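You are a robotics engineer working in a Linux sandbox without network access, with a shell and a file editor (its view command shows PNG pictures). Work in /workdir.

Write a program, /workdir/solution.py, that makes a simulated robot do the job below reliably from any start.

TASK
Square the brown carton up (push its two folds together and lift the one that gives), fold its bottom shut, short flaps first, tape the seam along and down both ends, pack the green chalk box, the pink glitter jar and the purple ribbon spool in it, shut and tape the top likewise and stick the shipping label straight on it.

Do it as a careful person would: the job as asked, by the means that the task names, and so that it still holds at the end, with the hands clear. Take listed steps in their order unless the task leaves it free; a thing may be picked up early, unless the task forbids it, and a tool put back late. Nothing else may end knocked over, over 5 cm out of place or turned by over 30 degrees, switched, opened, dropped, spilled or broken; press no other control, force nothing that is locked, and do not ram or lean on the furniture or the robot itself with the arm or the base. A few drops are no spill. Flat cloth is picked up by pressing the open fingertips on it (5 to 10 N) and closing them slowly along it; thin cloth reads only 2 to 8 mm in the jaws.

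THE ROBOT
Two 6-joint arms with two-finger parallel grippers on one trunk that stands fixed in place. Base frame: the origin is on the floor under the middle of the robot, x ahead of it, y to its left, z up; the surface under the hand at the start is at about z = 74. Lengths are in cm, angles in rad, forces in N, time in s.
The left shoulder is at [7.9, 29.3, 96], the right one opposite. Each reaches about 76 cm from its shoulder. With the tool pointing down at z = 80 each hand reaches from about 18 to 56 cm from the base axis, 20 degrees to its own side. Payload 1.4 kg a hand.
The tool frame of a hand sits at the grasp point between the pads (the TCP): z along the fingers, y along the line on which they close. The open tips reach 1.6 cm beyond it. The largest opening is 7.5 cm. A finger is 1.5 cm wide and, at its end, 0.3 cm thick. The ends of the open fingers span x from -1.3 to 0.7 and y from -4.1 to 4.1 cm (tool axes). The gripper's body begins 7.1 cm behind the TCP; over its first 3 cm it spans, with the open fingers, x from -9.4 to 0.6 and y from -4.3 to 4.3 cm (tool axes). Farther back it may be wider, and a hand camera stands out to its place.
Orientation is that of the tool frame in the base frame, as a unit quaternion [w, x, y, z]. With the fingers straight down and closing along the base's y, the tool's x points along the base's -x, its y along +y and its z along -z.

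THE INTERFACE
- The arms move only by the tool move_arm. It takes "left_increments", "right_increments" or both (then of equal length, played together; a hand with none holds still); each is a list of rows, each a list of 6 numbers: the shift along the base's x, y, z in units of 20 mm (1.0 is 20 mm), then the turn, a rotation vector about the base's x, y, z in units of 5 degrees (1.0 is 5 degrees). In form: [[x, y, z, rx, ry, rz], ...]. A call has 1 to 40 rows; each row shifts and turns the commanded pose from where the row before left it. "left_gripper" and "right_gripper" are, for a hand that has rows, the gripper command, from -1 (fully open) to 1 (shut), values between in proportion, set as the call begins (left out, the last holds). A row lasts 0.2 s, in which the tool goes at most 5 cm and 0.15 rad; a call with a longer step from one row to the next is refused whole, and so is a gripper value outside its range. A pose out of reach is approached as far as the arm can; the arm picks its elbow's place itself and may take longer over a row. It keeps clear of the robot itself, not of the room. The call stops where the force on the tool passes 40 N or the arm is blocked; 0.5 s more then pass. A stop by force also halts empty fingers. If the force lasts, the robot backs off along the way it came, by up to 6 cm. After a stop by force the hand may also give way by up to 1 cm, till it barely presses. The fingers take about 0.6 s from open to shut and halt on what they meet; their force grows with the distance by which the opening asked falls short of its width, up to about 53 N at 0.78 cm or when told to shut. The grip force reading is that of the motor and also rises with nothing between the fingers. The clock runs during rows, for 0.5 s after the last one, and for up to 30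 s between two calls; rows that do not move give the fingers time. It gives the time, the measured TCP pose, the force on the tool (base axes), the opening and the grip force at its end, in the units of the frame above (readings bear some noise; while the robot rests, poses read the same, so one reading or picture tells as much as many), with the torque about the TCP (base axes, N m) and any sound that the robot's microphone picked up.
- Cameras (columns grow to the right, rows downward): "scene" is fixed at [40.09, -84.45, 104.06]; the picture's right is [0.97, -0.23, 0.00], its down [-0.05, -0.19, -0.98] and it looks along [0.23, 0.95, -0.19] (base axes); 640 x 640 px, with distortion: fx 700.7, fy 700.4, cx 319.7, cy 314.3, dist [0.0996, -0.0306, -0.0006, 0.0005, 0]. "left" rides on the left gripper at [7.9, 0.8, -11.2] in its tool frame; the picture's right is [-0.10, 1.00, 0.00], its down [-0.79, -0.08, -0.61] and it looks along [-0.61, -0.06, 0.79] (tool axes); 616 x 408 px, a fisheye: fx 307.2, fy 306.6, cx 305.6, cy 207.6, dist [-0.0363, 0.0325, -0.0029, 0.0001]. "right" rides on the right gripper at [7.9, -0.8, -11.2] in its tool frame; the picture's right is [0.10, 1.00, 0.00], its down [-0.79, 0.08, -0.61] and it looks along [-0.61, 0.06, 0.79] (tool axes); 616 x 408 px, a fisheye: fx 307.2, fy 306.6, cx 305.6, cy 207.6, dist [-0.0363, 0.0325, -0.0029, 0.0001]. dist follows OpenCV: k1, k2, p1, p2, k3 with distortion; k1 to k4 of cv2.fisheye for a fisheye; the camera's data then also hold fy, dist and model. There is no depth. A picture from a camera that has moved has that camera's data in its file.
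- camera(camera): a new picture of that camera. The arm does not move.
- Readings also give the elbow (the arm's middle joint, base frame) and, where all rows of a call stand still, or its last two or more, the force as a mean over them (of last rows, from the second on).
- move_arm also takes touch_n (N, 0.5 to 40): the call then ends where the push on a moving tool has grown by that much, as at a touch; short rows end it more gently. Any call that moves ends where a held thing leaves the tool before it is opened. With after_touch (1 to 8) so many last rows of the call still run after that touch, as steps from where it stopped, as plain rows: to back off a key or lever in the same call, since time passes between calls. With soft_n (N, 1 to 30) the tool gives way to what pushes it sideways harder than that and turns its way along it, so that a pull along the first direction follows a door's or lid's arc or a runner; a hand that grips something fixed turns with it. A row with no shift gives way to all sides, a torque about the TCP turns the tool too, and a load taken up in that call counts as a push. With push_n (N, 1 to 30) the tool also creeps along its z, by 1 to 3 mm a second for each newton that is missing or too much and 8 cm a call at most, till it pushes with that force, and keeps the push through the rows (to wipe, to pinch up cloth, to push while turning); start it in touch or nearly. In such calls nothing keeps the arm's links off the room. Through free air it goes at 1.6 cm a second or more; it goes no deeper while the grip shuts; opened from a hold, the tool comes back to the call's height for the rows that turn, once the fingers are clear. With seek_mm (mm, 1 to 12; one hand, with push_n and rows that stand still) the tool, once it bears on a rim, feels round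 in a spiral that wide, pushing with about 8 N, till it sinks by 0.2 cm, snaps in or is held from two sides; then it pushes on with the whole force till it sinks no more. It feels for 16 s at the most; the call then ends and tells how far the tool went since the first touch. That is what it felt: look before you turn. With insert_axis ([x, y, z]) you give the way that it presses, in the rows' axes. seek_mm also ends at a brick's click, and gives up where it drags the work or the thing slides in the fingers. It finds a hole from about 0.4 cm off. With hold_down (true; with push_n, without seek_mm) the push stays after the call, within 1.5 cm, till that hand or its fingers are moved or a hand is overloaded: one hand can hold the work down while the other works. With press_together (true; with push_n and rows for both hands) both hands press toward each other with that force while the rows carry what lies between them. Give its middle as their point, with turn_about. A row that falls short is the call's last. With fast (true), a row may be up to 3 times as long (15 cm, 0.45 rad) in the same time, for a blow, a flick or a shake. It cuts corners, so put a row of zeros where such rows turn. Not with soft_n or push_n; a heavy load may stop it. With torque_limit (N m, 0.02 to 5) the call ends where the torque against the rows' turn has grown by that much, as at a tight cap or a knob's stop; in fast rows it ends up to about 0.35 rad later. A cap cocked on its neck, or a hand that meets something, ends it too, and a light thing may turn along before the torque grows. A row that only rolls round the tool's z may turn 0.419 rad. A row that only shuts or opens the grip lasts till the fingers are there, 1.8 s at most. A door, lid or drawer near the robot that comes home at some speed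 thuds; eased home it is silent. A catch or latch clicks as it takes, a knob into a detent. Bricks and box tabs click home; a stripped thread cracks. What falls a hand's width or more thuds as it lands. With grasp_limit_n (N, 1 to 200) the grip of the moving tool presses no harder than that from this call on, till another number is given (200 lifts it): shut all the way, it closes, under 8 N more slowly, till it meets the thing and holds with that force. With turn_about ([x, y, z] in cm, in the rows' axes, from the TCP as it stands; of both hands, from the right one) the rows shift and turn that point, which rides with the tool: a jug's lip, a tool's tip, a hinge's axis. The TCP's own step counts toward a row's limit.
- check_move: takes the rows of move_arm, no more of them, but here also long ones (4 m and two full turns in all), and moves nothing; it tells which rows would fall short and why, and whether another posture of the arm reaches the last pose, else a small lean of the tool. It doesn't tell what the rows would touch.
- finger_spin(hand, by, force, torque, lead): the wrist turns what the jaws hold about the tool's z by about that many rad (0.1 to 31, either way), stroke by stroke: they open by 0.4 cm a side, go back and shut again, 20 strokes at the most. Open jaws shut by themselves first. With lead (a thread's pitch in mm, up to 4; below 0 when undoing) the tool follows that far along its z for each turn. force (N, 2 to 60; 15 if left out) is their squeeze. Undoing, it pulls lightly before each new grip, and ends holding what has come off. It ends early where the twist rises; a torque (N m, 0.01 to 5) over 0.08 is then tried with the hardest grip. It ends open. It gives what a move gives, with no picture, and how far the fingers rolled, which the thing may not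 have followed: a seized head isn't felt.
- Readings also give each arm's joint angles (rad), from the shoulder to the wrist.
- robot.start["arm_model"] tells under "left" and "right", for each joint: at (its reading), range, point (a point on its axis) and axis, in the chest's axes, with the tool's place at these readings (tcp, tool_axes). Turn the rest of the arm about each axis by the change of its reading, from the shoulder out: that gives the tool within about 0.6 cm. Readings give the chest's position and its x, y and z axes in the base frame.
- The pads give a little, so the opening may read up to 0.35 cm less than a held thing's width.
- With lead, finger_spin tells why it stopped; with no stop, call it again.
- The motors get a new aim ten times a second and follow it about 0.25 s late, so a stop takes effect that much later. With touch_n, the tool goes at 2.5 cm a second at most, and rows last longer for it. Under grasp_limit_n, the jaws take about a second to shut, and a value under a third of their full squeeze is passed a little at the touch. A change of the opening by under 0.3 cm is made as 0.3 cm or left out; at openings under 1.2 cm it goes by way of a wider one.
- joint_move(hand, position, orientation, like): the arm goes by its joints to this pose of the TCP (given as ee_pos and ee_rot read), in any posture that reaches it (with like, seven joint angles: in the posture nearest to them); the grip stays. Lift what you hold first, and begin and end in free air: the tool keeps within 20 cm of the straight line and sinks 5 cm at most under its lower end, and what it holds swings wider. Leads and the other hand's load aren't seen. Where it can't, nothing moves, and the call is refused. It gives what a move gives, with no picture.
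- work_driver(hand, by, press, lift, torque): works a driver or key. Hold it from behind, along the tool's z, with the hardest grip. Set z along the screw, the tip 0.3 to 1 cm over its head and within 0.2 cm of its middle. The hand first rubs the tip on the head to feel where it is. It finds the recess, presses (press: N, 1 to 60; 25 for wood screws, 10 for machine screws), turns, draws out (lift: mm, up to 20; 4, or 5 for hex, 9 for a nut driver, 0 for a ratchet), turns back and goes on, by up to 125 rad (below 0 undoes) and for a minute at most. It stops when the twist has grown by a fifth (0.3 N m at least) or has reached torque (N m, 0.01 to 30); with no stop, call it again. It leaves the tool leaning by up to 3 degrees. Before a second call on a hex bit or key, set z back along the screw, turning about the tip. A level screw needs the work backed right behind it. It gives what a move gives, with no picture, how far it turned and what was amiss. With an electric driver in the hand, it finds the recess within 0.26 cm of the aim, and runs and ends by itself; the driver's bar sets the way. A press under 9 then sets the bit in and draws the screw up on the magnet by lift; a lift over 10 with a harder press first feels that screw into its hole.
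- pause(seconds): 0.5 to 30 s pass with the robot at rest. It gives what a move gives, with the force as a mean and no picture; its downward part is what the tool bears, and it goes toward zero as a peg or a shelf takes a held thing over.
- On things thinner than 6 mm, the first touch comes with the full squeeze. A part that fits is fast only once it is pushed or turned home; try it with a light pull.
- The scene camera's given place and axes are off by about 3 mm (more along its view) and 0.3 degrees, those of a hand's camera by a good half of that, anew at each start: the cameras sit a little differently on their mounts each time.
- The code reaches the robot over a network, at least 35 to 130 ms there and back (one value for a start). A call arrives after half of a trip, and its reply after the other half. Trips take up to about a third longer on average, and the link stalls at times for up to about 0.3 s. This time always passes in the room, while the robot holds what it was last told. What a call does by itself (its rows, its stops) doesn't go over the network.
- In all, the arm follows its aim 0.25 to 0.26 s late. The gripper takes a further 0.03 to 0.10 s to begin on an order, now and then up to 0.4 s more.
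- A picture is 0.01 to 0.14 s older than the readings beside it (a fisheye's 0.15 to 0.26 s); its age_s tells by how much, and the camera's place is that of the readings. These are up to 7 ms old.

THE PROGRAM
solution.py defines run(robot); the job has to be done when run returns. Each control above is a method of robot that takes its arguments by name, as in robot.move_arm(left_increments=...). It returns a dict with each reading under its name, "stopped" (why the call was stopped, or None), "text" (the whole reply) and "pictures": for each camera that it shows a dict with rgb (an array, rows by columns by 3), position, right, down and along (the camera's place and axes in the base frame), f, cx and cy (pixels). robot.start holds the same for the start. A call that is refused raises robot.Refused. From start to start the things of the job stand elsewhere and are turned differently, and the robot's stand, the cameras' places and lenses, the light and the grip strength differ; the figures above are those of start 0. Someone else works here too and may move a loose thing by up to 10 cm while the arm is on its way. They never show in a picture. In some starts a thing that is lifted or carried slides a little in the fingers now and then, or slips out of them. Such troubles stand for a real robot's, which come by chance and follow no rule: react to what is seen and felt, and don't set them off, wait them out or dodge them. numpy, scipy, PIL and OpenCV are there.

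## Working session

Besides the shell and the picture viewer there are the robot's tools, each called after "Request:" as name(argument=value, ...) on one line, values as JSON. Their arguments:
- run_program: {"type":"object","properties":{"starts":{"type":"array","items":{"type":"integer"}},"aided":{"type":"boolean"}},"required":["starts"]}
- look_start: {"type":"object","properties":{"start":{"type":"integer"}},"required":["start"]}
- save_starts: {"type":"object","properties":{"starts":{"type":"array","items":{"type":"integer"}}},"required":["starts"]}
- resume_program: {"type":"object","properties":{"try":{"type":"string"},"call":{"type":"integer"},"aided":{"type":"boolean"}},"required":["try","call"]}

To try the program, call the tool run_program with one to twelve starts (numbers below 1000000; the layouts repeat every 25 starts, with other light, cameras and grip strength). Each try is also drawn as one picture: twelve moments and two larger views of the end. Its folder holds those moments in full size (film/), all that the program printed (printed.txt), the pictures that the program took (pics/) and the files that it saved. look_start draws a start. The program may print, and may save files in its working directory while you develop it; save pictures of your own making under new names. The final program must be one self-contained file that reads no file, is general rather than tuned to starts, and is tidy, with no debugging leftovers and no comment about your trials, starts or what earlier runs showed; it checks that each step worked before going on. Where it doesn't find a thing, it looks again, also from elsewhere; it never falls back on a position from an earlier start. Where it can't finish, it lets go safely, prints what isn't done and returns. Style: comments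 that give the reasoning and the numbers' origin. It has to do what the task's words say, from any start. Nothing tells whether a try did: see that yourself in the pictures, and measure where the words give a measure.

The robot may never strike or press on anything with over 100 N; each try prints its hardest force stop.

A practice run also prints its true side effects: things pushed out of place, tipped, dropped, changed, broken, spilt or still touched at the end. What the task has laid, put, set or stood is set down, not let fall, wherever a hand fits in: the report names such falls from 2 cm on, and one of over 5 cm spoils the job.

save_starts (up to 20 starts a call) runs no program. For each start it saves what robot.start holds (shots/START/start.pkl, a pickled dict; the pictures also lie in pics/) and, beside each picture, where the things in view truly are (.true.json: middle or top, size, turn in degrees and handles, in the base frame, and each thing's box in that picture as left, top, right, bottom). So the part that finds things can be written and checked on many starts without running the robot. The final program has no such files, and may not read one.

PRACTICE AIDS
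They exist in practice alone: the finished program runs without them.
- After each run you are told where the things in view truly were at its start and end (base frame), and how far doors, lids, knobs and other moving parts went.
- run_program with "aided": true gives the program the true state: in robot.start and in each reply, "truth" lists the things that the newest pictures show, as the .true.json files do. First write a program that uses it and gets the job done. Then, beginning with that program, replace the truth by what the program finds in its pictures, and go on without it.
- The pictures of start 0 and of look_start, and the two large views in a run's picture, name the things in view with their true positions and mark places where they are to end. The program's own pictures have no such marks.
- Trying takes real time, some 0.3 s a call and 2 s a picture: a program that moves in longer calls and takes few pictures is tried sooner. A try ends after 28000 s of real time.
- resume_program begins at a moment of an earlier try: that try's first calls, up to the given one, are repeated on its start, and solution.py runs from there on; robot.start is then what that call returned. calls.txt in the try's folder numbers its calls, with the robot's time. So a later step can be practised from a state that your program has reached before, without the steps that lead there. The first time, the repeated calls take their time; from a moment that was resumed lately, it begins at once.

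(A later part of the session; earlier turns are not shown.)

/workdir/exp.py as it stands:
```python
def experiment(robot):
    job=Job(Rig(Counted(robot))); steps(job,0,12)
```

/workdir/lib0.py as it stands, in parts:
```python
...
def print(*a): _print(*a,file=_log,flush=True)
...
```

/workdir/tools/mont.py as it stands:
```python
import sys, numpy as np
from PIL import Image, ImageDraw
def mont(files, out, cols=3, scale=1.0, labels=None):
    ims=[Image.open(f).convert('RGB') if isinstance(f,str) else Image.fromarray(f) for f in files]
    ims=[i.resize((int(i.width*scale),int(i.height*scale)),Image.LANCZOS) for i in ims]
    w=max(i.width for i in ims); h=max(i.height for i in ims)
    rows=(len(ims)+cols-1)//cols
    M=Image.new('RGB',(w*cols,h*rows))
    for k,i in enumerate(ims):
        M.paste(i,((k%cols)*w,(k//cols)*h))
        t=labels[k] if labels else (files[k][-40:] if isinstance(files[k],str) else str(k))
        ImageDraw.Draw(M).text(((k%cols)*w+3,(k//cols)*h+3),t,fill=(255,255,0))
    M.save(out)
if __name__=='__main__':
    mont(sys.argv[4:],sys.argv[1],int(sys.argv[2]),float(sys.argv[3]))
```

```bash
cd /workdir; cat src/22_fit.py; cat src/25_shapes.py
```

```text
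# ---------------------------------------------------------------- fitting models to pictures
# A model is a list of convex parts, (corner points, colour), the nearer ones last.

class Patch:
    """The part of a picture round a thing, redrawn as a pinhole camera aimed at it would see it,
    so that straight edges are straight."""

    def __init__(self, view, centre, radius):
        ray = centre - view.pose.p
        half = np.tan(np.arcsin(min(radius / np.linalg.norm(ray), 0.75)))
        self.view, self.pose = view, Pose(view.pose.p, axes(ray, x=view.pose.R[:, 0]))
        self.size = int(np.clip(2 * half * view.focal[0], 150, 330))
        self.focal = self.size / 2 / half
        u, v = np.meshgrid(*[(np.arange(self.size) - self.size / 2) / self.focal] * 2)
        source = view.project(self.pose(np.column_stack([u.ravel(), v.ravel(), np.ones(u.size)])))
        self.source, self.tints = source.reshape(self.size, self.size, 2).astype(np.float32), {}

    def tint(self, name):
        if name not in self.tints:
            self.tints[name] = cv2.remap(self.view.tint(name), self.source, None, cv2.INTER_LINEAR)
        return self.tints[name]

    def masks(self, parts):
        """For each colour, the pixels in which the model shows it."""
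        colours = list({colour for _, colour in parts})
        canvas = np.zeros((self.size, self.size), np.uint8)
        for points, colour in parts:
            local = (points - self.pose.p) @ self.pose.R
            pixels = local[:, :2] / np.maximum(local[:, 2:], 2) * self.focal + self.size / 2
            cv2.fillConvexPoly(canvas, cv2.convexHull((16 * pixels).astype(np.int32)), colours.index(colour) + 1, shift=4)
        return {colour: (canvas == k + 1).view(np.uint8) for k, colour in enumerate(colours) if colour}

    def evidence(self, parts):
        return sum(cv2.mean(self.tint(colour), mask)[0] * cv2.countNonZero(mask) for colour, mask in self.masks(parts).items())


def agreement(patches, parts):
    """Of all pixels that have a colour in the model or in the pictures, the share that has it in both."""
    both = either = 0
    for patch in patches:
        masks = patch.masks(parts)
        near = cv2.dilate(sum(masks.values()), np.ones((patch.size // 10,) * 2, np.uint8)) > 0
        for colour, mask in masks.items():
            tint = patch.tint(colour)
            both += ((tint > 0) & (mask > 0)).sum()
            either += ((tint > 0) & near | (tint < 0) & (mask > 0)).sum()
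    return both / (either + 100)


def fit(patches, model, guesses, steps):
    """The numbers for which model(*numbers) best covers its colours, and how well it then agrees.
    Every guess is improved a little, the best one to the end."""
    def improve(start, scale, tries):
        found = minimize(lambda u: -sum(patch.evidence(model(*u * steps)) for patch in patches), start, method="Nelder-Mead",
                         options={"initial_simplex": start + scale * np.vstack([0 * start, np.eye(len(start))]),
                                  "maxfev": tries * len(start), "xatol": 0.01, "fatol": np.inf})
        return found.fun, found.x

    best = min((improve(np.divide(guess, steps), 1, 15) for guess in guesses), key=lambda found: found[0])[1]
    for scale in (-1, 0.3):
        best = improve(best, scale, 40)[1]
    return best * steps, agreement(patches, model(*best * steps))


def patches_of(views, centre, radius, count=4):
    """Patches from the nearest views that show centre and much of what is round it."""
    spots = centre + np.vstack([circle(0.2 * radius, 0, 8), circle(0.5 * radius, 0, 8)])
    shown = {view: view.sample(1.0 - view.hidden, spots).mean() for view in views}
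    views = sorted((view for view in views if shown[view] > 0.4), key=lambda view: np.linalg.norm(view.pose.p - centre) / shown[view] ** 2)
    return [Patch(view, centre, radius) for view in views[:count]]


def colour_map(views, colour, grid):
    """The mean evidence of a colour on a grid of points, over the views that see each."""
    seen = np.array([view.sample(view.tint(colour), grid.reshape(-1, 3)) for view in views])
    return (seen.sum(0) / (np.abs(seen).sum(0) + 0.3)).reshape(grid.shape[:2])


def peaks(grid, score, apart, least):
    """The grid points, best first, that have the highest score within apart steps."""
    found = np.argwhere((score == maximum_filter(score, int(apart))) & (score > least))
    return [(grid[i, j], score[i, j]) for i, j in sorted(found, key=lambda peak: -score[tuple(peak)])]


def blots(views, colour, z, size, area):
    """The three likeliest places where a blot of a colour and about that size lies on a level."""
    step = min(1.0, size / 12)
    grid = table_grid(*area, step, z)
    score = gaussian_filter(np.maximum(colour_map(views, colour, grid), 0), size / 3 / step, mode="constant")
    return [place for place, _ in peaks(grid, score, size / step, max(0.02, 0.3 * score.max()))[:3]]


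def rims(views, radius, z, area):
    """The places where a level circle of that radius follows edges in the views, light on dark
    or dark on light, each with the share of the circle that does."""
    step = 0.12  # a pixel at the usual distance
    grid, reach = table_grid(*area, step, z), int(radius / step) + 3
    offsets = step * (np.arange(-reach, reach + 1)[:, None] + 1j * np.arange(-reach, reach + 1))
    ring = np.exp(-((np.abs(offsets) - radius) / step) ** 2)
    ring /= ring.sum()
    # Doubled angles make the sense of an edge immaterial.
    normals, total, weight = ring * np.exp(-2j * np.angle(offsets)), 0, 0.3
    for view in views:
        light, seen = (view.sample(channel, grid.reshape(-1, 3)).reshape(grid.shape[:2]) for channel in (view.light, 1.0 - view.hidden))
        along_x, along_y = np.gradient(gaussian_filter(np.log(light + 0.05), 0.8))
        # A step of 3 % in brightness, about the grain's height, counts half.
        edges = (along_x + 1j * along_y) ** 2 / (along_x ** 2 + along_y ** 2 + 0.012 ** 2) * (minimum_filter(seen, 5) > 0.99)
        # Pictures taken from different postures agree to about 0.3 cm.
        score = fftconvolve(edges, normals, "same").real
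        total = total + 0.2 * score + 0.8 * maximum_filter(score, 3 if len(views) < 3 else 7).clip(0)
        weight = weight + fftconvolve(seen, ring, "same")
    return peaks(grid, gaussian_filter(total / weight, 1.5), radius / step, 0.2)[:8]


# ---------------------------------------------------------------- the things on the table
# Each has its origin on the table; the sizes (cm) are measured in calibrated pictures.

def cuboid(low, high):
    return np.array([(x, y, z) for x in (low[0], high[0]) for y in (low[1], high[1]) for z in (low[2], high[2])], float)


def drum(radius, low, high):
    return np.vstack([circle(radius, low), circle(radius, high)])


ITEMS = {"chalk box": vec(8.8, 5.2, 2.4), "glitter jar": vec(4.6, 4.6, 3.6), "ribbon spool": vec(5.2, 5.2, 2.8)}
LABEL = cuboid((-5, -3.1, 7.5), (5, 3.1, 7.5))
SHAPES = {
    "flat carton": [(cuboid((-16.7, -12, 0.5), (16.7, 12, 1.1)), "card")],
    "gun": [(drum(5.5, 0.5, 5.3) + (-10.5, 6.2, 0), "orange"), (circle(3.75, 5.3) + (-10.5, 6.2, 0), "blue"),
            (cuboid((-29.8, 2.3, 1.3), (-17, 4.4, 4.5)), "blue")],
    "chalk box": [(cuboid((-4.4, -2.6, 0), (4.4, 2.6, 2.4)), "green"), (cuboid((-3.9, -2.1, 2.4), (3.9, 2.1, 2.4)), None)],
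    "feeder": [(cuboid((-1.4, -6, 0), (9.2, 6, 7.3)), "slate"), (LABEL, "white")],  # under the label's middle, x away from the robot
    "leaflet": [(np.array([(x, y, z) for x, z in ((0, 0), (13.4, 26.5)) for y in (-21, 21)]), "white")],
}
# To search for each: a colour of it, that colour's middle in its frame and width, and headings to try.
CLUES = {"flat carton": ("card", (0, 0, 1), 24, (0, 45, 90, 135)), "gun": ("orange", (-10.5, 6.2, 4.5), 10, range(0, 360, 30)),
         "chalk box": ("green", (0, 0, 1.8), 7, (0, 45, 90, 135)), "feeder": ("slate", (4, 0, 5), 12, (-40, 0, 40)),
         "leaflet": ("white", (3, 0, 6), 24, (0,))}
# The block that each takes up, in its own frame.
BLOCKS = {"flat carton": (Pose((0, 0, 0.65)), vec(17, 12.1, 0.65)), "gun": (Pose((-14.2, 5.1, 2.9)), vec(15.7, 6.6, 2.9)),
          "feeder": (Pose((3.9, 0, 3.8)), vec(5.4, 6, 3.8)), "label": (Pose(7.4 * Z), vec(5, 3.1, 0.3)),
          "leaflet": (Pose((7.6, 0, 12.8), rot(Y, 26.8)), vec(1, 21, 15)),
          **{name: (Pose(size[2] / 2 * Z), size / 2) for name, size in ITEMS.items()}}
TABLE_HALF = vec(35, 60)
EVERYWHERE = vec(20, -90), vec(95, 45)


def posed(pose, parts):
    return [(pose(points), colour) for points, colour in parts]


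def refine(views, name, guesses):
    """The pose, near the guesses, in which a thing's shape fits the views best, and how well."""
    points = np.vstack([points for points, _ in SHAPES[name]])
    middle = (points.min(0) + points.max(0)) / 2
    centres = np.array([guess(middle) for guess in guesses])
    radius = 1.1 * np.linalg.norm(points - middle, axis=1).max() + 2 + np.ptp(centres, axis=0).max() / 2
    patches = patches_of(views, centres.mean(0), radius)
    if not patches:
        return guesses[0], 0.0

    def pose(x, y, yaw):
        return flat(x, y, yaw) @ Pose(-middle * (1, 1, 0))

    numbers, quality = fit(patches, lambda *numbers: posed(pose(*numbers), SHAPES[name]),
                           [numbers_of(guess @ Pose(middle)) for guess in guesses],
                           vec(radius / 8, radius / 8, 10))
    return pose(*numbers), quality


def search_round(views, name, area, taken):
    """The jar is nearly as grey as the table, so both round things are found by the rim of their
    top. The spool's has a purple ring (log B/G over 0.1), the jar's no colour at all."""
    radius = ITEMS[name][0] / 2
    for place, share in rims(views, radius, TABLE + ITEMS[name][2], area):
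        top = place + np.vstack([circle(part * radius, 0) for part in (0.2, 0.5, 0.72, 0.8, 0.88)])
        hues = [[view.sample(view.chroma[..., k], top) for k in (0, 1)] for view in views if view.sample(1.0 - view.hidden, top).mean() > 0.6]
        if hues and all(to_block(vec(*place, 1)[None], *block) > 0 for block in taken):
            purple, colourful = np.median([(np.percentile(hue[1], 85), np.percentile(np.abs(hue), 85)) for hue in hues], 0)
            if purple > 0.06 if name == "ribbon spool" else purple < 0.05 and colourful < 0.12:
                return flat(*place[:2], 0), share
    return None, 0.0


def search(views, name, area=EVERYWHERE, taken=()):
    """Looks for a thing all over an area, but not in the blocks that are taken by others.
    Returns its pose and how well it fits there."""
    if name not in SHAPES:
        return search_round(views, name, area, taken)
    colour, middle, size, headings = CLUES[name]
    found = [refine(views, name, [flat(*place[:2], yaw) @ Pose(vec(-1, -1, 0) * middle) for yaw in headings])
             for place in blots(views, colour, TABLE + middle[2], size, area)]
    return max(found, key=lambda found: found[1], default=(None, 0.0))


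def search_table(views):
    """The frame in the middle of the table top: where a rectangle of its size covers most grey."""
    grid, found = table_grid(vec(0, -130), vec(130, 90), 1.0), []
    for yaw in range(-6, 7):
        turned = grid @ rot(Z, yaw).T
        cover = uniform_filter(colour_map(views, "table", turned), (2 * TABLE_HALF).astype(int) - 1, mode="constant")
        found.append((cover.max(), *turned[np.unravel_index(cover.argmax(), cover.shape)][:2], yaw))
    return flat(*max(found)[1:])
```

```bash
cd /workdir; cat src/00_head.py src/20_view.py
```

```text
"""Square, tape, pack, seal and label a shipping carton with two soft arms."""
from contextlib import suppress
from copy import copy
from itertools import islice, product

import cv2
import numpy as np
from scipy.ndimage import gaussian_filter, map_coordinates, maximum_filter, minimum_filter, uniform_filter
from scipy.optimize import least_squares, minimize
from scipy.signal import fftconvolve
from scipy.spatial.distance import cdist
from scipy.spatial.transform import Rotation

TABLE = 74.0  # height of the work top, cm
SIDES = {"left": 1, "right": -1}  # the sign of y on each arm's side
OTHER = {"left": "right", "right": "left"}


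class Trouble(Exception):
    """A step did not work."""


class Halted(Trouble):
    """The robot ended a move early: it met something, or lost what it held."""


# ---------------------------------------------------------------- geometry

def vec(*values):
    return np.array(values, float)


X, Y, Z = np.eye(3)
NO_PUSH = np.zeros(3)
DOWN = np.diag([-1.0, 1.0, -1.0])  # fingers down, closing along the base's y


def unit(v):
    v = np.asarray(v, float)
    return v / np.linalg.norm(v)


def exp(v):
    """Rotation matrix of a rotation vector (rad)."""
    return cv2.Rodrigues(np.asarray(v, float).copy())[0]


def log(R):
    return Rotation.from_matrix(R).as_rotvec()


def rot(axis, degrees):
    return exp(unit(axis) * np.radians(degrees))


def sind(degrees):
    return np.sin(np.radians(degrees))


def cosd(degrees):
    return np.cos(np.radians(degrees))


def heading(v):
    return np.degrees(np.arctan2(v[1], v[0]))


def wrap(degrees, period=360.0):
    return (degrees + period / 2) % period - period / 2


def axes(z, x=None, y=None):
    """Tool orientation with the fingers along z, and x (or y) as near as can be to the one given."""
    z = unit(z)
    if x is not None:
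        x = unit(x - z * (x @ z))
        return np.column_stack([x, np.cross(z, x), z])
    y = unit(y - z * (y @ z))
    return np.column_stack([np.cross(y, z), y, z])


class Pose:
    """A frame: origin p and axes R (columns). a @ b chains frames; a(points) maps points."""

    def __init__(self, p=(0, 0, 0), R=np.eye(3)):
        self.p, self.R = np.array(p, float), np.array(R, float)

    def __matmul__(self, other):
        return Pose(self(other.p), self.R @ other.R)

    def __call__(self, points):
        return np.asarray(points, float) @ self.R.T + self.p

    def __add__(self, shift):
        return Pose(self.p + shift, self.R)

    def inv(self):
        return Pose(-self.R.T @ self.p, self.R.T)

    def turned(self, R, about):
        return Pose(about + R @ (self.p - about), R @ self.R)

    def toward(self, other, t):
        return Pose(self.p + t * (other.p - self.p), exp(t * log(other.R @ self.R.T)) @ self.R)


TIP = vec(-0.1, 0, 1.6)  # middle of the shut fingertips in the tool frame


def tip_at(point, R, tip=TIP):
    """The tool pose that has its fingertips (or another point of it) at point."""
    return Pose(point - R @ tip, R)


def aslant(bearing, lean):
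    """Tool axes with the fingers down and the camera's side toward bearing; the hand leans that
    way by lean degrees."""
    out = rot(Z, bearing) @ X
    return axes(-out * sind(lean) - Z * cosd(lean), x=out)


def flat(x, y, yaw, z=TABLE):
    return Pose((x, y, z), rot(Z, yaw))


def numbers_of(pose):
    """x, y and heading of a level frame."""
    return vec(*pose.p[:2], heading(pose.R[:, 0]))


def alike(a, b, cm, degrees):
    return np.linalg.norm(a.p - b.p) < cm and np.degrees(np.linalg.norm(log(a.R @ b.R.T))) < degrees


# ---------------------------------------------------------------- pictures

# Colours as (log R/G, log B/G) against the grey table, which takes out the light and the
# camera's cast, and the angle (degrees) by which a pixel's hue may differ. Read off pictures.
TINTS = {"card": (0.21, -0.31, 12), "orange": (0.42, -0.8, 12), "blue": (-0.47, 0.42, 20),
         "green": (-0.6, -0.27, 20), "slate": (-0.08, 0.12, 35)}


class View:
    """A picture and its camera: projection both ways, and where each colour is."""

    def __init__(self, picture, arm=None, reading=None):
        self.rgb = np.asarray(picture["rgb"])[..., :3]
        self.focal = vec(picture["f"], picture.get("fy", picture["f"]))
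        self.centre = vec(picture["cx"], picture["cy"])
        self.dist = np.array(picture.get("dist", np.zeros(5)), float)
        self.fisheye = picture.get("model") == "fisheye"
        self.pose = Pose(picture["position"], np.column_stack([picture[k] for k in ("right", "down", "along")]))
        self.arm = arm
        if arm is not None:
            self.mount = reading.inv() @ self.pose
            self.q, self.flex = arm.read, arm.flex(arm.read, arm.push)
            self.pose = self.placed(arm.error)
        self.hidden = np.zeros(self.rgb.shape[:2], np.uint8)
        self.tints = {}

    def placed(self, error):
        return self.arm.true_pose(self.q, self.flex, error) @ self.mount

    def project(self, points, pose=None):
        pose = pose or self.pose
        local, k = (np.atleast_2d(points) - pose.p) @ pose.R, self.dist
        if self.fisheye:
            r = np.hypot(local[:, 0], local[:, 1]) + 1e-9
            t = np.minimum(np.arctan2(r, local[:, 2]), 1.6)
            xy = local[:, :2] * (t * np.polyval([k[3], k[2], k[1], k[0], 1], t * t) / r)[:, None]
        else:
            xy = np.clip(local[:, :2] / np.maximum(local[:, 2:], 1e-3), -1.2, 1.2)
            a, b = xy.T
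            r2 = a * a + b * b
            xy = xy * np.polyval([k[4], k[1], k[0], 1], r2)[:, None] + np.column_stack(
                [2 * k[2] * a * b + k[3] * (r2 + 2 * a * a), k[2] * (r2 + 2 * b * b) + 2 * k[3] * a * b])
        return xy * self.focal + self.centre

    def sample(self, channel, points):
        """A channel's values where points appear; nil outside the picture."""
        return map_coordinates(channel, self.project(points).T[::-1], order=1)

    def hide(self, groups):
        """Marks what the arms cover. groups: lists of balls, each list a convex piece."""
        for balls in groups:
            rays = balls[:, :3] - self.pose.p
            far = np.linalg.norm(rays, axis=1)
            seen = (rays @ self.pose.R[:, 2] > 0.3 * far) & (far > balls[:, 3] + 1)
            if seen.any():
                radii = self.focal[0] * np.tan(np.arcsin(balls[seen, 3] / far[seen]).clip(0, 0.8))
                rims = self.project(balls[seen, :3])[:, None] + radii[:, None, None] * circle(1, 0, 12)[:, :2]
                cv2.fillConvexPoly(self.hidden, cv2.convexHull(rims.reshape(-1, 2).astype(np.int32)), 1)

    def balance(self, last):
        """Measures colours against the table's, or against last where too little of it is in view."""
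        rgb = gaussian_filter(self.rgb.astype(np.float32), (0.7, 0.7, 0)) + 3
        spots = table_grid(vec(35, -60), vec(65, 25), 1.0).reshape(-1, 3)
        seen = np.column_stack([self.sample(rgb[..., k] * (1 - self.hidden), spots) for k in range(3)])
        seen = seen[(seen.min(1) > 60) & (seen.max(1) < (1.35 if last is None else 1.12) * (seen / (1 if last is None else last / last[1])).min(1))]
        self.grey = last
        if len(seen) > 300 or last is None:
            self.grey = np.median(seen[seen[:, 1] > 0.7 * np.percentile(seen[:, 1], 80)], 0) if len(seen) else np.full(3, 140.0)
        rgb /= self.grey
        self.light, self.chroma = rgb[..., 1], np.log(rgb[..., ::2] / rgb[..., 1:2])

    def tint(self, name):
        """For each pixel: 1 where it has that colour, -1 where it has another, 0 where one cannot tell."""
        if name not in self.tints:
            strength = np.linalg.norm(self.chroma, axis=2)
            if name == "white":  # 1.5 times as bright as the table and more; the closing fills in print
                score = 6 * (cv2.morphologyEx(self.light, cv2.MORPH_CLOSE, np.ones((5, 5))) - 1.25 - strength)
            elif name == "table":
                score = np.minimum(25 * (0.09 - strength), 6 * np.minimum(self.light - 0.45, 1.3 - self.light))
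            else:
                *colour, spread = TINTS[name]
                along, across = (self.chroma @ np.array([colour, (-colour[1], colour[0])]).T / np.dot(colour, colour)).transpose(2, 0, 1)
                off = np.degrees(np.abs(np.arctan2(across, along)))
                score = np.minimum(4 * along - (3 if name == "orange" else 2), 3 * (1 - off / spread))
                if name == "slate":
                    score = np.minimum(score, 8 * (0.7 - self.light))
            black = (self.light < 0.5) & (strength < 0.09) | (self.light < 0.1)  # grippers, print, the lens's rim
            self.tints[name] = np.where(black | (self.hidden > 0), 0, np.clip(score, -1, 1)).astype(np.float32)
        return self.tints[name]

    def edges(self, channel, points, outward, along, reach, least):
        """For points on a model's edges: the pixel within reach px where channel drops most
        on the way out, the edge's normal in the picture, and whether the drop is over least."""
        pixels = self.project(points)
        tangent = self.project(points + 0.1 * along) - pixels
        normal = tangent[:, ::-1] * (1, -1) / (np.linalg.norm(tangent, axis=1)[:, None] + 1e-9)
        normal *= np.sign(((self.project(points + 0.1 * outward) - pixels) * normal).sum(1))[:, None]
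        t = np.arange(-reach - 2, reach + 2.01, 0.5)
        track = pixels[:, None] + normal[:, None] * t[None, :, None]
        values = map_coordinates(channel, [track[..., 1], track[..., 0]], order=1, cval=np.nan)
        drop = np.nan_to_num(values[:, :-4] - values[:, 4:])
        i, rows = np.clip(drop.argmax(1), 1, drop.shape[1] - 2), np.arange(len(points))
        a, b, c = drop[rows, i - 1], drop[rows, i], drop[rows, i + 1]
        offset = t[i + 2] + 0.5 * np.clip((a - c) / (2 * (a - 2 * b + c) - 1e-9), -1, 1)
        return pixels + normal * offset[:, None], normal, b > least

    def brown(self):
        """Red less blue: high on card, about nil on the grey table and on the card's dark edges."""
        rgb = self.rgb.astype(np.float32)
        return gaussian_filter(rgb[..., 0] - rgb[..., 2], 0.7)


def sample_edges(segments, spacing=0.7):
    """(start, end, outward) segments as points with their outward and along directions."""
    points, outward, along = [], [], []
    for a, b, out in segments:
        a, b = np.asarray(a, float), np.asarray(b, float)
        for t in np.linspace(0, 1, int(np.linalg.norm(b - a) / spacing) + 2):
            points.append(a + t * (b - a))
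            outward.append(out)
            along.append(unit(b - a))
    return np.array(points), np.array(outward, float), np.array(along)


def table_grid(low, high, step, z=TABLE):
    """Points on a level, as an array by x and y."""
    x, y = np.meshgrid(np.arange(low[0], high[0], step), np.arange(low[1], high[1], step), indexing="ij")
    return np.stack([x, y, np.full_like(x, z)], axis=2)


def circle(radius, z, count=24):
    turn = np.linspace(0, 360, count, endpoint=False)
    return np.column_stack([radius * cosd(turn), radius * sind(turn), np.full(count, z)])
```

```bash
cd /workdir; cat src/28_look.py src/30_calib.py; cat src/dev.py | head -80
```

```text
# ---------------------------------------------------------------- looking for things

PARK = {side: Pose((27, 52 * g, 99), rot(Y, -20) @ DOWN) for side, g in SIDES.items()}
# Till the table has been seen, the arms stay 10 cm above it and short of its far side.
UNKNOWN = {"unseen": (Pose((60, 0, TABLE)), vec(40, 99, 8)), "far side": (Pose((83, 0, TABLE)), vec(20, 99, 28))}
GAZE = unit((-0.34, 0, 0.94))  # a line of sight (tool axes) that passes clear over the fingers


def vantages(rig, side, target, distances, tilts, through=()):
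    """Joint angles, line of sight and tool pose of the ways in which a hand's camera can look at
    target from those distances and angles to the vertical, unhindered but by the blocks in through."""
    blocks = [block for name, block in rig.room.items() if name not in through]
    clear, found = clearances(rig, side), []
    for distance, tilt, bearing in product(distances, tilts, range(0, 360, 30)):
        ray = rot(Z, bearing) @ vec(sind(tilt), 0, -cosd(tilt))
        sight = np.array([(*target - back * ray, 1.0) for back in np.arange(3, distance, 1.5)])
        if all(to_block(sight, *block) > 0 for block in blocks):
            for roll in range(0, 360, 30):
                pose = tip_at(target - distance * ray, rot(ray, roll) @ axes(ray, x=X) @ axes(GAZE, x=X).T, CAMERA)
                q, margin = inverse(side, pose)
                if margin > 0.17 and clear(q).min() > 2:
                    found.append((q, ray, pose))
    return found


def look_from(rig, side, pose):
    travel(rig, side, pose, rest=2)
    return rig.look(side)


def outlooks(rig, side, target, distances=(24, 32, 42), tilts=(10, 30, 50), through=()):
    """Pictures of target, one after the other, each from the handiest place not yet tried."""
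    options = vantages(rig, side, target, distances, tilts, through)
    while options:
        _, ray, pose = min(options, key=lambda option: np.abs(option[0] - rig.arms[side].read).sum())
        options = [option for option in options if option[1] @ ray < cosd(25)]
        yield look_from(rig, side, pose)


def block_at(name, pose):
    return pose @ BLOCKS[name][0], BLOCKS[name][1]


def plain(name, pose):
    """Round things have no heading."""
    return pose if name in SHAPES else Pose(pose.p)


def parts_of(name):
    return (name, "label") if name == "feeder" else (name,)


def put(rig, name, pose):
    rig.things[name] = pose = plain(name, pose)
    rig.room.update({part: block_at(part, pose) for part in parts_of(name)})


def recognise(rig, views, name, area=EVERYWHERE):
    """Notes a thing's place if the views show it. A true fit agrees in 60 to 80 % of the pixels
    or of the rim (print and glare take the rest), a chance one in under 35 %."""
    pose, quality = search(views, name, area, [block for other, block in rig.room.items() if other not in (name, *UNKNOWN)])
    note("  sees", name, pose and numbers_of(pose), quality, len(views))  # DEV
    if quality > 0.4:
        if name in ("flat carton", "chalk box") and name in rig.things and pose.R[:, 0] @ rig.things[name].R[:, 0] < 0:
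            pose = pose @ Pose(R=rot(Z, 180))  # their outlines look the same from both ends
        put(rig, name, pose)
    return quality > 0.4


def find(rig, name, side):
    """Looks for a thing round its last place, then all over the table."""
    if name in rig.things:
        middle, views = rig.things[name](CLUES[name][1] if name in CLUES else 2 * Z), []
        for view in islice(outlooks(rig, side, middle, through=parts_of(name)), 4):
            views.append(view)
            if len(views) > 1 and recognise(rig, views, name, (middle[:2] - 16, middle[:2] + 16)):
                return rig.things[name]
    views = []
    for side, g in SIDES.items():
        park(rig, OTHER[side])
        for x, y in product((40, 60), (5, 30, 55)):
            views += islice(outlooks(rig, side, vec(x, g * y - 15, TABLE + 3), through=["unseen"]), 1)
    if not recognise(rig, views, name):
        raise Trouble(f"the {name} is not to be found")
    return rig.things[name]


def park(rig, side):
    if not alike(rig.aim(side), PARK[side], 3, 10):
        travel(rig, side, PARK[side])


def in_place(rig, side, name):
    """Whether the hand's camera shows a thing about where it is on record; the record is then made exact."""
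    before, view = rig.things[name], rig.look(side)
    if name in SHAPES:
        now, quality = refine([view], name, [before])
    else:
        now, quality = search([view], name, (before.p[:2] - 5, before.p[:2] + 5))
    note("  hover", rig.robot.n, name, now and numbers_of(before.inv() @ now), quality); showerr(rig, name, now)  # DEV
    if quality > 0.35 and alike(now, before, 1.5, 8):
        put(rig, name, now)
        return True
    return False


def close_in(rig, side, name, choose, gap, hover=6.0):
    """Takes the open fingers down round a thing, in the grip (in its frame) that choose(its pose)
    gives, and returns that grip. Someone may move it meanwhile, so the hand looks from above and once
    more when it is down; it does without that only if a search has just found the thing unmoved."""
    def tool(up):
        return eased(rig, side, rig.things[name] @ grip + up * Z)

    unmoved = False
    for _ in range(6):
        grip = choose(rig.things[name])
        travel(rig, side, tool(hover), gap=gap, rest=2)
        if in_place(rig, side, name) or unmoved:
            rig.go(side, tool(2.5))
            rig.settle(side)
            rig.go(side, tool(0), speed=0.6, rest=2)
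            if rig.lag(side)[2] < 0.7 and (in_place(rig, side, name) or unmoved):
                rig.go(side, tool(0), speed=0.5)
                return grip
            rise(rig, side, hover, speed=1.2)
        before = rig.things[name]
        unmoved = alike(find(rig, name, side), before, 0.7, 4)
    raise Trouble(f"the {name} does not stay in its place")


# ---------------------------------------------------------------- the flat carton
# Frame: origin on the table under its middle, x from the raised fold (where the long wall
# lies on top) to the low fold, y along the folds. Sizes are fitted to its outline in pictures.

def flat_outline(slots):
    """Edges of the flat carton's upper face, which slopes from 1.25 cm to 0.76 at the low fold."""
    segments = [((-17, -4.5, 1.25), (-17, 4.5, 1.25), -X), ((17, -4.2, 0.76), (17, 4.2, 0.76), X)]
    for g in (1, -1):
        segments += [((-16.2, 12.12 * g, 1.25), (2.2, 12.12 * g, 1.25), g * Y),
                     ((3.8, 11.8 * g, 1.23), (16.1, 11.8 * g, 0.79), g * Y),
                     ((-16.67, 5.6 * g, 1.25), (-16.67, 11.6 * g, 1.25), -X),
                     ((16.62, 5.4 * g, 0.77), (16.62, 11.3 * g, 0.77), X)]
        if slots:
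            segments += [((2.65, 5.8 * g, 1.25), (2.65, 11.2 * g, 1.25), X),
                         ((3.28, 5.8 * g, 1.24), (3.28, 11.2 * g, 1.24), -X)]
    return sample_edges(segments)


def match_flat(view, carton):
    """Finds the flat carton's outline in one picture, letting the camera move freely about the
    tool. Returns model points, their pixels and the edges' normals, or None."""
    channel, first = view.brown(), view.pose
    pivot, move = first(vec(0, 0, 13)), np.zeros(6)

    def moved(m):
        return first.turned(exp(m[3:]), pivot) + m[:3]

    for reach in (35, 20, 10, 4, 2.5, 2):
        points, outward, along = flat_outline(reach < 5)
        view.pose = moved(move)
        pixels, normals, ok = view.edges(channel, carton(points), outward @ carton.R.T, along @ carton.R.T, reach, 12)
        view.pose = first
        if ok.sum() < 40:
            return None
        points, pixels, normals = points[ok], pixels[ok], normals[ok]

        def misses(m):
            off = ((view.project(carton(points), moved(m)) - pixels) * normals).sum(1)
            return np.r_[off, m[:3] * 0.3, m[3:] * 3]

        move = least_squares(misses, move, loss="cauchy", f_scale=max(0.5, reach / 5), max_nfev=12).x
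    close = np.abs(misses(move)[:-6]) < 1.0
    return (points[close], pixels[close], normals[close]) if close.sum() > 90 else None


def calibrate(rig, carton, matches):
    """Fits both arms' errors and the carton's place to all pictures of it at once. Returns
    whether that worked."""
    # How far each unknown is expected to be off: joint zeros, hand mount, the arm's foot;
    # then the fixed camera (3 mm and 0.3 degrees by its data sheet).
    arm_spread = np.r_[np.radians([1, 1.5, 1.5, 3, 2, 2]), [0.3] * 3, np.radians([0.5] * 3), [0.25] * 3]
    spread = np.r_[arm_spread, arm_spread, [0.3] * 3, np.radians([0.3] * 3)]

    def misses(u):
        e, place, out = u[:36] * spread, flat(*u[36:]), [u[:36] * 2.5]
        for view, (points, pixels, normals) in matches:
            if view.arm is None:
                pose = view.pose @ Pose(e[30:33], exp(e[33:]))
            else:
                pose = view.placed(e[:15] if view.arm.side == "left" else e[15:30])
            out.append(((view.project(place(points), pose) - pixels) * normals).sum(1) * 0.5)
        return np.concatenate(out)

    u = least_squares(misses, np.r_[np.zeros(36), numbers_of(carton)], max_nfev=10).x
    note("calibration", len(matches), 2 * np.median(np.abs(misses(u)[36:])), u[36:])  # DEV
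    if 2 * np.median(np.abs(misses(u)[36:])) > 1.0:
        return False
    for side, error in zip(SIDES, (u[:30] * spread[:30]).reshape(2, 15)):
        arm = rig.arms[side]
        q = arm.joints(arm.aim)[0]
        arm.error = error
        arm.aim = arm.true_pose(q, arm.flex(q, arm.push))
    rig.scene_error = Pose(u[30:33] * spread[30:33], exp(u[33:36] * spread[33:]))
    put(rig, "flat carton", flat(*u[36:]))
    return True


def survey(rig):
    """Calibrates both arms on the flat carton, and finds everything in the same pictures."""
    rig.room = dict(UNKNOWN)
    views = [rig.look(side) for side in SIDES]
    rig.play({side: rig.swing(side, PARK[side]) for side in SIDES})
    for _ in range(3):
        views.append(rig.look("scene"))
        if not recognise(rig, views, "flat carton"):
            find(rig, "flat carton", "right")
        carton = rig.things["flat carton"]
        for side in ("right", "left"):
            # Eight postures with the joints set as differently as can be, visited nearest first.
            options = vantages(rig, side, carton.p, (30, 38, 46), (10, 30, 50), ("unseen", "flat carton"))
            spread, chosen = vec(2, 1, 1, 1, 1, 0.6), options[:1]
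            for _ in range(min(8, len(options)) - 1):
                chosen.append(max(options, key=lambda a: min(np.linalg.norm((a[0] - b[0]) * spread) for b in chosen)))
            while chosen:
                nearest = np.argmin([np.abs(q - rig.arms[side].read).max() for q, _, _ in chosen])
                views.append(look_from(rig, side, chosen.pop(nearest)[2]))
            park(rig, side)
        views.append(rig.look("scene"))
        if calibrated(rig, carton, views):
            break
        views = []
    else:
        raise Trouble("the arms could not be calibrated")
    take_stock(rig, views)
    dump_views('survey.pkl', views, carton=carton, truth=rig.robot.ever)  # DEV


def calibrated(rig, carton, views):
    """Whether all views agree to a pixel after calibration; they don't if the carton was moved."""
    # Only the slots between the flaps tell its two ends apart.
    options = [(turned, [(view, match) for view in views if (match := match_flat(view, turned))])
               for turned in (carton, carton @ Pose(R=rot(Z, 180)))]
    carton, matches = max(options, key=lambda option: sum(len(match[0]) for _, match in option[1]))
    if len(matches) < 0.7 * len(views) or not calibrate(rig, carton, matches):
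        return False
    for view in views:
        view.pose = view.placed(view.arm.error) if view.arm else view.pose @ rig.scene_error
    return True


def take_stock(rig, views):
    rig.things["table"] = search_table(views)
    for name in ("leaflet", "feeder", "gun", "chalk box", "ribbon spool", "glitter jar"):
        if not recognise(rig, views, name):
            find(rig, name, "left")
    for name in UNKNOWN:
        del rig.room[name]


# ======================= development hooks (not in the final program)
import pickle, base64, time, traceback
np.set_printoptions(precision=1, suppress=True, linewidth=200)
_log = open('log.txt', 'w')
def note(*a): print(*[round(float(x), 2) if isinstance(x, (float, np.floating)) else x for x in a], file=_log, flush=True)
f1 = lambda v: ' '.join('%.1f' % x for x in v)
f0 = lambda v: '(' + ' '.join('%d' % round(x) for x in v) + ')'
class Counted:
    def __init__(s, robot, n=0): s.r = robot; s.n = n; s.start = robot.start; s.Refused = robot.Refused; s.truth = {}; s.ever = {}; s.see(robot.start)
    def see(s, r):
        if r.get('truth'):
            s.truth = {t['name'].replace('brown carton ', ''): t for t in r['truth']}; s.ever.update(s.truth)
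    def __getattr__(s, k):
        f = getattr(s.r, k)
        def g(**kw):
            r = f(**kw); s.n += 1; s.see(r); return r
        return g
_send = Rig.send
def _send2(self, told, gaps=None, **o):
    try: _send(self, told, gaps, **o)
    except Halted as e: note('  STOP', self.robot.n, str(e)[:140]); raise
    finally:
        for s in told:
            e = (inverse(s, self.arms[s].told)[0] - self.arms[s].read)[:4]
            if np.abs(e).max() > 0.125: note('  ERR', self.robot.n, s, np.round(e, 3).tolist(), [f.name for f in traceback.extract_stack() if f.name not in ('play','_play2','_send2','send','go')][-1])
        snd = [str(v) for k, v in self.reply.items() if 'sound' in k or 'hear' in k]
        if snd and set(snd[0].split(', ')) - {'rip', 'snap'}: note('  SOUND', self.robot.n, snd)
Rig.send = _send2
_play = Rig.play
def _play2(self, paths, *a, **o):
    for s, P in paths.items():
        q, m = min((self.arms[s].joints(p) for p in P), key=lambda x: x[1])
        if m < 0.01: note('  !! margin', self.robot.n, s, m, q)
    return _play(self, paths, *a, **o)
Rig.play = _play2
def st(rig, tag='', *sides):
    for s in sides or SIDES:
        w = rig.where(s)
        note(f'#{rig.robot.n} {tag} {s[0]} tip', f1(w(TIP)), 'lag', f1(rig.lag(s)), f0(np.degrees(log(w.R @ rig.aim(s).R.T))), 'F', f0(rig.reply[s + '_wrist_force']), 'g', rig.gap(s))
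def flapstr(T):
    g = lambda n: '%d' % round(T[n]['now']) if n in T else '-'
    wall = next((T[n]['now'] if n != 'back wall' else 180 - T[n]['now'] for n in ('left wall', 'right wall', 'back wall') if n in T), None)
    return f'wall {wall} B ' + ','.join(g(f'{n} bottom flap') for n in ('left', 'right', 'front', 'back')) + ' T ' + ','.join(g(f'{n} top flap') for n in ('left', 'right', 'front', 'back'))
def angles_(rig): note('     ', flapstr(rig.robot.truth))
def checkpoint(name, job):
    rig = job.rig; robot, reply = rig.robot, rig.reply; rig.robot = None; rig.reply = {k: v for k, v in reply.items() if k != 'pictures'}
    pickle.dump((robot.n, _plain((job, OFFSET.copy(), robot.ever))), open(f'ckpt_{name}.pkl', 'wb')); rig.robot, rig.reply = robot, reply
    note('CKPT', name, robot.n, reply['clock'])
def _plain(o):
    if type(o).__module__ not in ('builtins', 'numpy') and hasattr(o, '__dict__'): return ('__obj__', type(o).__name__, _plain(o.__dict__))
    if isinstance(o, dict): return {k: _plain(v) for k, v in o.items()}
    if isinstance(o, (list, tuple)): return type(o)(_plain(v) for v in o)
    return o
def _rich(o):
    if isinstance(o, tuple) and len(o) == 3 and isinstance(o[0], str) and o[0] == '__obj__':
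        x = object.__new__(globals()[o[1]]); x.__dict__.update(_rich(o[2])); return x
    if isinstance(o, dict): return {k: _rich(v) for k, v in o.items()}
    if isinstance(o, (list, tuple)): return type(o)(_rich(v) for v in o)
    return o
def upgrade(job):
    if not hasattr(job.rig,'homes'): job.rig.homes={'gun':job.gun_home}
    for a in job.rig.arms.values(): a.sure=getattr(a,'sure',True)
    put(job.rig,'feeder',job.rig.things['feeder'])
    if job.carton: job.carton.labelled=getattr(job.carton,'labelled',False)
def restore(robot):
    n, o = pickle.loads(base64.b64decode(CKPT)); job, OFFSET[:], ever = _rich(o)
    upgrade(job); job.rig.sounds = ''; job.rig.robot = Counted(robot, n); job.rig.robot.ever = {**ever, **job.rig.robot.ever}
    return job
def true_flat(T):
    if 'back wall' not in T: return None
    t = T['back wall']; u = unit(vec(*t['centre'][:2], 0) - vec(*t['pivot'][:2], 0))
    return flat(*(vec(*t['pivot']) + 17 * u)[:2], heading(u))
def showflat(rig, tag=''):
    t = true_flat(rig.robot.ever)
    if t: note(f'  #{rig.robot.n} flat', numbers_of(rig.things['flat carton']), 'err', numbers_of((t + OFFSET).inv() @ rig.things['flat carton']), tag)
def dump_views(path, views, **more):
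    pickle.dump(([{**{k: _plain(x) for k, x in v.__dict__.items() if k not in ('arm','tints','light','chroma')}, 'side': v.arm and v.arm.side} for v in views], _plain(more)), open(path, 'wb'))
def load_views(path, arms=None):
```

```bash
cd /workdir; sed -n 80,140p src/dev.py; for s in 119 106; do echo == $s; cat runs/095_start$s/log.txt | tail -15; cat runs/095_start$s/printed.txt | tail; tail -3 runs/095_start$s/calls.txt; ls runs/095_start$s; done; sed -n 36,44p runs/095_start120/calls.txt
```

```text
def load_views(path, arms=None):
    L, more = pickle.load(open(path, 'rb')); out = []
    for d in L:
        v = object.__new__(View); v.__dict__.update(_rich(d)); v.arm = v.side and (arms[v.side] if arms else Arm(v.side)); v.tints = {}; g = v.grey; v.balance(g); out.append(v)
    return out, _rich(more)
PIV={'front bottom flap':(0,-7.15,-5.1),'back bottom flap':(0,7.15,-5.1),'front top flap':(0,-7.15,5.1),'back top flap':(0,7.15,5.1),
     'right bottom flap':(-10.17,0,-4.7),'left bottom flap':(10.17,0,-4.7),'right top flap':(-10.17,0,4.7),'left top flap':(10.17,0,4.7)}
OFFSET=vec(0,0,0)
def true_box(rig):
    T=rig.robot.truth; k=[n for n in PIV if n in T]; A=[PIV[n] for n in k]; B=[T[n]['pivot'] for n in k]
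    for n,p in (('brown carton',(0,-7.15,0)),('back wall',(0,7.15,0)),('right wall',(-10.17,0,0)),('left wall',(10.17,0,0))):
        if n in T: A.append(p); B.append(T[n]['centre'])
    A,B=np.array(A,float),np.array(B,float)
    if len(A)<3 or np.linalg.svd(A-A.mean(0))[1][1]<1: return Pose()
    wall = next((T[n]['now'] if n != 'back wall' else 180 - T[n]['now'] for n in ('left wall', 'right wall', 'back wall') if n in T), 90)
    A=np.column_stack([A[:,0]+A[:,1]*cosd(wall)*-1,A[:,1]*sind(wall),A[:,2]])
    R=Rotation.align_vectors(B-B.mean(0),A-A.mean(0))[0].as_matrix()
    return Pose(B.mean(0)-R@A.mean(0)+OFFSET,R)
def showbox(rig,tag=''):
    if not rig.robot.truth: return
    b=true_box(rig); note(f'  #{rig.robot.n} {tag} box',f1(b.p),'yaw %.0f'%heading(b.R[:,0]),'z',f0(b.R[:,2]*10),flapstr(rig.robot.truth))
def showpivots(rig,pose):
    if not rig.robot.truth: return
    b=true_box(rig); T={'left':vec(-1.3,-2.3,1.6),'right':vec(0.7,-2.3,1.6)}
    note(f'  #{rig.robot.n} z %.1f'%pose.p[2],'box',f1(pose.inv()(b.p)),'yaw %.0f'%wrap(heading(b.R[:,0])-heading(pose.R[:,0]),180),'tilt %.0f'%heading((pose.R.T@b.R[:,2])[[2,1]]),
         *[f'{s[0]} in box {f1(b.inv()(rig.where(s)(T[s])))} lag {f1(pose.R.T@rig.lag(s,T[s]))}' for s in SIDES])
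def compare(rig,carton,quality,views):
    b=true_box(rig); m=carton.middle()
    note(f'  #{rig.robot.n} SEE',f1(numbers_of(carton.place)),'LS'[not carton.lying],'sh %.0f'%carton.shear,f0(carton.flaps),'q %.2f'%quality,
         *(('| err',f1(m.inv()(b.p)),'%.0f'%wrap(heading(b.R[:,0])-heading(m.R[:,0]),180),flapstr(rig.robot.truth)) if rig.robot.truth else ()))
    dump_views(f'see_{rig.robot.n}.pkl',views,carton=carton,truth=rig.robot.truth)
NAMES={'chalk box':'green chalk box','glitter jar':'pink glitter jar','ribbon spool':'purple ribbon spool'}
def showitem(rig,name,side='left'):
    t=rig.robot.truth.get(NAMES[name])
    if t: note('   ',name,'in box',f1(true_box(rig).inv()(vec(*t['centre'])+OFFSET)+5.2*Z),'tilt',t.get('tilt'),'in hand',f1(rig.where(side).inv()(vec(*t['centre'])+OFFSET)))
def showerr(rig,name,now):
    t=rig.robot.truth.get({**NAMES,'gun':'blue tape gun'}[name])
    if t and now is not None:
        c=now((-14.15,5.05,0)) if name=='gun' else now.p
        note('      err',f1((rig.where('right' if name=='gun' else 'left').R.T@((c-vec(*t['centre'])-OFFSET)*(1,1,0)))[:2]),'yaw %.1f'%wrap(heading(now.R[:,0])-t['yaw'],180) if name in SHAPES else '')
def showgun(rig,grip):
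    t=rig.robot.truth.get('blue tape gun')
    if t: g=rig.where('right')@grip.inv(); note('    gun centre off',f1(g.inv()(vec(*t['centre'])+OFFSET)-(-14.15,5.05,2.9)),'yaw',t['yaw'],'tilt',t['tilt'])
def showlabel(rig,L):
    t=rig.robot.truth.get('shipping label')
    if t: note(f'  #{rig.robot.n}','label',f1(L.inv()(vec(*t['centre'])+OFFSET)),'yaw',wrap(t['yaw']+90-heading(L.R[:,0]),180),t['tilt'],t['foot_top_z'])
def trouble_note(e):
    note('TROUBLE', str(e)[:150], [f'{f.name}:{f.line[:40]}' for f in traceback.extract_tb(e.__traceback__)[2:] if f.name not in ('play','_play2','_send2','send','go')])
def step_note(job, what):
    k = [w for w, _ in STEPS].index(what)
    if k == 0 and true_flat(job.rig.robot.ever):
        OFFSET[:] = job.rig.things['flat carton'].p - true_flat(job.rig.robot.ever).p; note('offset', OFFSET)
    checkpoint(str(k + 1), job); note('=====', k + 1, STEPS[k + 1][0] if k < 11 else 'END')
def steps(job, first, last): work(job, STEPS[first:last])
def run(robot):
    try: experiment(robot)
    except Exception as e: note('CRASH', repr(e)[:150]); trouble_note(e)
== 119
  sees flat carton [ 37.2 -13.8  94. ] 0.83 3
calibration 20 0.44 [ 36.6 -13.2  93.7]
  sees leaflet [ 67.8 -18.3   5.8] 0.6 20
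  sees feeder [ 54.7  14.7 -12.1] 0.87 20
  sees gun [ 60.9 -51.5  -0.4] 0.71 20
  sees chalk box [ 41.4  11.4 -13.7] 0.66 20
  sees ribbon spool [31.5 32.5  0. ] 0.7 20
37 68.6 s camera
38 72.7 s move_arm
39 72.8 s camera
calls.txt
film
film.png
log.txt
pics
printed.txt
solution.py
== 106
  sees flat carton [ 48.8 -21.4 119.5] 0.84 3
calibration 19 0.33 [ 49.5 -21.1 120.5]
  sees leaflet [ 71.7 -12.4  -0.6] 0.67 20
  sees feeder [ 48.3  21.2 -16.3] 0.77 20
  sees gun [ 64.2 -49.2  25.4] 0.72 20
  sees chalk box [31.3  0.6 94.3] 0.73 20
37 61.9 s camera
38 68.2 s move_arm
39 68.3 s camera
calls.txt
film
film.png
log.txt
pics
printed.txt
solution.py
36 70.4 s move_arm
37 70.5 s camera
38 75.7 s move_arm
39 75.8 s camera
40 80.3 s move_arm
41 80.7 s camera
42 84.3 s move_arm
43 84.7 s camera
44 88.0 s move_arm
```

```bash
cd /workdir; python3 - <<'E'
import glob,re
for d in sorted(glob.glob('runs/095_*')):
    L=[l.split() for l in open(d+'/calls.txt') if l[0].isdigit()]
    t=[float(l[1]) for l in L]
    gaps=[(round(b-a,1),L[i+1][0],L[i+1][3]) for i,(a,b) in enumerate(zip(t,t[1:])) if b-a>17]
    print(d,len(L),t[-1],gaps)
E
head -3 runs/095_start120/calls.txt; nproc; free -m
```

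```text
runs/095_start100 433 924.4 [(31.8, '40', 'move_arm'), (30.6, '175', 'pause')]
runs/095_start101 883 2028.8 [(32.1, '103', 'move_arm'), (30.7, '216', 'pause')]
runs/095_start105 318 697.6 [(36.0, '40', 'move_arm'), (30.6, '162', 'pause')]
runs/095_start106 39 68.3 []
runs/095_start114 739 1400.2 [(35.4, '40', 'move_arm'), (24.3, '74', 'move_arm'), (30.6, '172', 'pause')]
runs/095_start115 664 1337.9 [(36.2, '40', 'move_arm'), (24.1, '78', 'move_arm'), (30.5, '164', 'pause')]
runs/095_start118 702 1608.2 [(32.0, '78', 'move_arm'), (30.9, '177', 'pause')]
runs/095_start119 39 72.8 []
runs/095_start120 687 1557.1 [(21.9, '80', 'move_arm'), (30.8, '198', 'pause')]
runs/095_start121 696 1344.5 [(34.8, '40', 'move_arm'), (30.5, '142', 'pause')]
runs/095_start123 800 1566.5 [(34.9, '40', 'move_arm'), (32.0, '74', 'move_arm'), (29.7, '89', 'move_arm'), (30.6, '189', 'pause')]
runs/095_start124 763 1555.5 [(35.4, '40', 'move_arm'), (30.6, '138', 'pause')]
1 0.1 s camera
2 0.2 s camera
3 3.4 s move_arm
2
               total        used        free      shared  buff/cache   available
Mem:            3984         375        2724          13        1122        3609
Swap:              0           0           0
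```

```bash
cd /workdir; cat tools/dev.py; cat build.py; ls /tmp/stock_* runs/095_start120 | head -80
```

```text
import os,sys,glob,pickle,json
sys.path.insert(0,'/workdir/tools')
_c=os.getcwd(); os.chdir('/tmp')
for _f in sorted(glob.glob('/workdir/src/[0-9]*.py'))+['/workdir/src/dev.py']: exec(compile(open(_f).read(),_f,'exec'))
os.chdir(_c); _log=sys.stdout
import camlib as cl
from mont import mont
def ortho(v, frame, xr, yr, z=0, s=30, step=2):
    xs = np.arange(xr[0], xr[1], 1 / s); ys = np.arange(yr[1], yr[0], -1 / s); gx, gy = np.meshgrid(xs, ys)
    px = v.project(frame(np.column_stack([gx.ravel(), gy.ravel(), np.full(gx.size, z)]))).astype(np.float32).reshape(*gx.shape, 2)
    im = cv2.remap(np.ascontiguousarray(v.rgb), px[..., 0], px[..., 1], cv2.INTER_CUBIC)
    if step:
        for x in range(int(np.ceil(xr[0] / step)) * step, int(xr[1]) + 1, step):
            c = int((x - xr[0]) * s); cv2.putText(im, str(x), (c + 2, 12), 0, 0.4, (255, 255, 0))
            for y in range(int(np.ceil(yr[0] / step)) * step, int(yr[1]) + 1, step):
                r = int((yr[1] - y) * s); cv2.circle(im, (c, r), 1, (0, 255, 0), -1); cv2.putText(im, str(y), (2, r), 0, 0.4, (255, 255, 0))
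    return im
def save(im, name='a'): cv2.imwrite(f'/workdir/view/{name}.png', np.ascontiguousarray(im[..., ::-1]))
def gamma(im, g=0.6): return (255 * (im / 255.0) ** g).astype(np.uint8)
def overlay(patch, parts, size=300):
    k=size/patch.size; im=cv2.resize(cv2.remap(np.ascontiguousarray(patch.view.rgb),patch.source,None,cv2.INTER_CUBIC),(size,size),interpolation=cv2.INTER_CUBIC); im=gamma(im,0.8)
    hid=cv2.resize(cv2.remap(patch.view.hidden,patch.source,None,cv2.INTER_NEAREST),(size,size)); im[hid>0,2]=np.minimum(255,im[hid>0,2].astype(int)+60)
    for pts,c in parts:
        l=(pts-patch.pose.p)@patch.pose.R; px=(l[:,:2]/np.maximum(l[:,2:],2)*patch.focal+patch.size/2+0.5)*k-0.5
        cv2.polylines(im,[cv2.convexHull((16*px).astype(np.int32))],True,(0,255,255) if c else (255,255,0),1,cv2.LINE_AA,4)
    return im
def grid(ims,cols):
    ims=list(ims)+[ims[0]*0]*(-len(ims)%cols); return np.vstack([np.hstack(ims[i:i+cols]) for i in range(0,len(ims),cols)])
def tint_im(patch,c,size=300):
    t=cv2.resize(patch.tint(c),(size,size)); return np.dstack([(127+127*t).astype(np.uint8)]*3)
class StartRobot:
    def __init__(s,k): s.start=pickle.load(open(f'/workdir/shots/{k}/start.pkl','rb'))
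    def camera(s,camera): return s.start
#!/usr/bin/env python3
"""build.py [exp file] [run folder:checkpoint name]  -> solution.py (dev build)"""
import sys,glob,base64,pickle,os
os.chdir('/workdir')
exp=sys.argv[1] if len(sys.argv)>1 else 'exp.py'
s=''.join(open(f).read() for f in sorted(glob.glob('src/[0-9]*.py')))+open('src/dev.py').read()
ck='None'
if len(sys.argv)>2:
    run,name=sys.argv[2].split(':'); d=sorted(glob.glob(f'runs/{run}*'),key=len)[0]; raw=open(f'{d}/ckpt_{name}.pkl','rb').read()
    ck=repr(base64.b64encode(raw).decode()); print('resume',os.path.basename(d),'call',pickle.loads(raw)[0])
s+=f'CKPT={ck}\n'+open(exp).read()
compile(s,'solution.py','exec'); open('solution.py','w').write(s)
/tmp/stock_1.pkl
/tmp/stock_11.pkl
/tmp/stock_16.pkl
/tmp/stock_18.pkl
/tmp/stock_19.pkl
/tmp/stock_24.pkl
/tmp/stock_6.pkl

runs/095_start120:
calls.txt
ckpt_1.pkl
ckpt_10.pkl
ckpt_11.pkl
ckpt_12.pkl
ckpt_2.pkl
ckpt_3.pkl
ckpt_4.pkl
ckpt_5.pkl
ckpt_6.pkl
ckpt_7.pkl
ckpt_8.pkl
ckpt_9.pkl
film
film.png
log.txt
pics
printed.txt
see_205.pkl
see_220.pkl
see_246.pkl
see_259.pkl
see_274.pkl
see_289.pkl
see_358.pkl
see_373.pkl
see_388.pkl
see_401.pkl
see_427.pkl
see_453.pkl
see_478.pkl
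see_491.pkl
see_514.pkl
see_529.pkl
see_544.pkl
see_614.pkl
see_658.pkl
solution.py
survey.pkl
tape0.pkl
tape1.pkl
```

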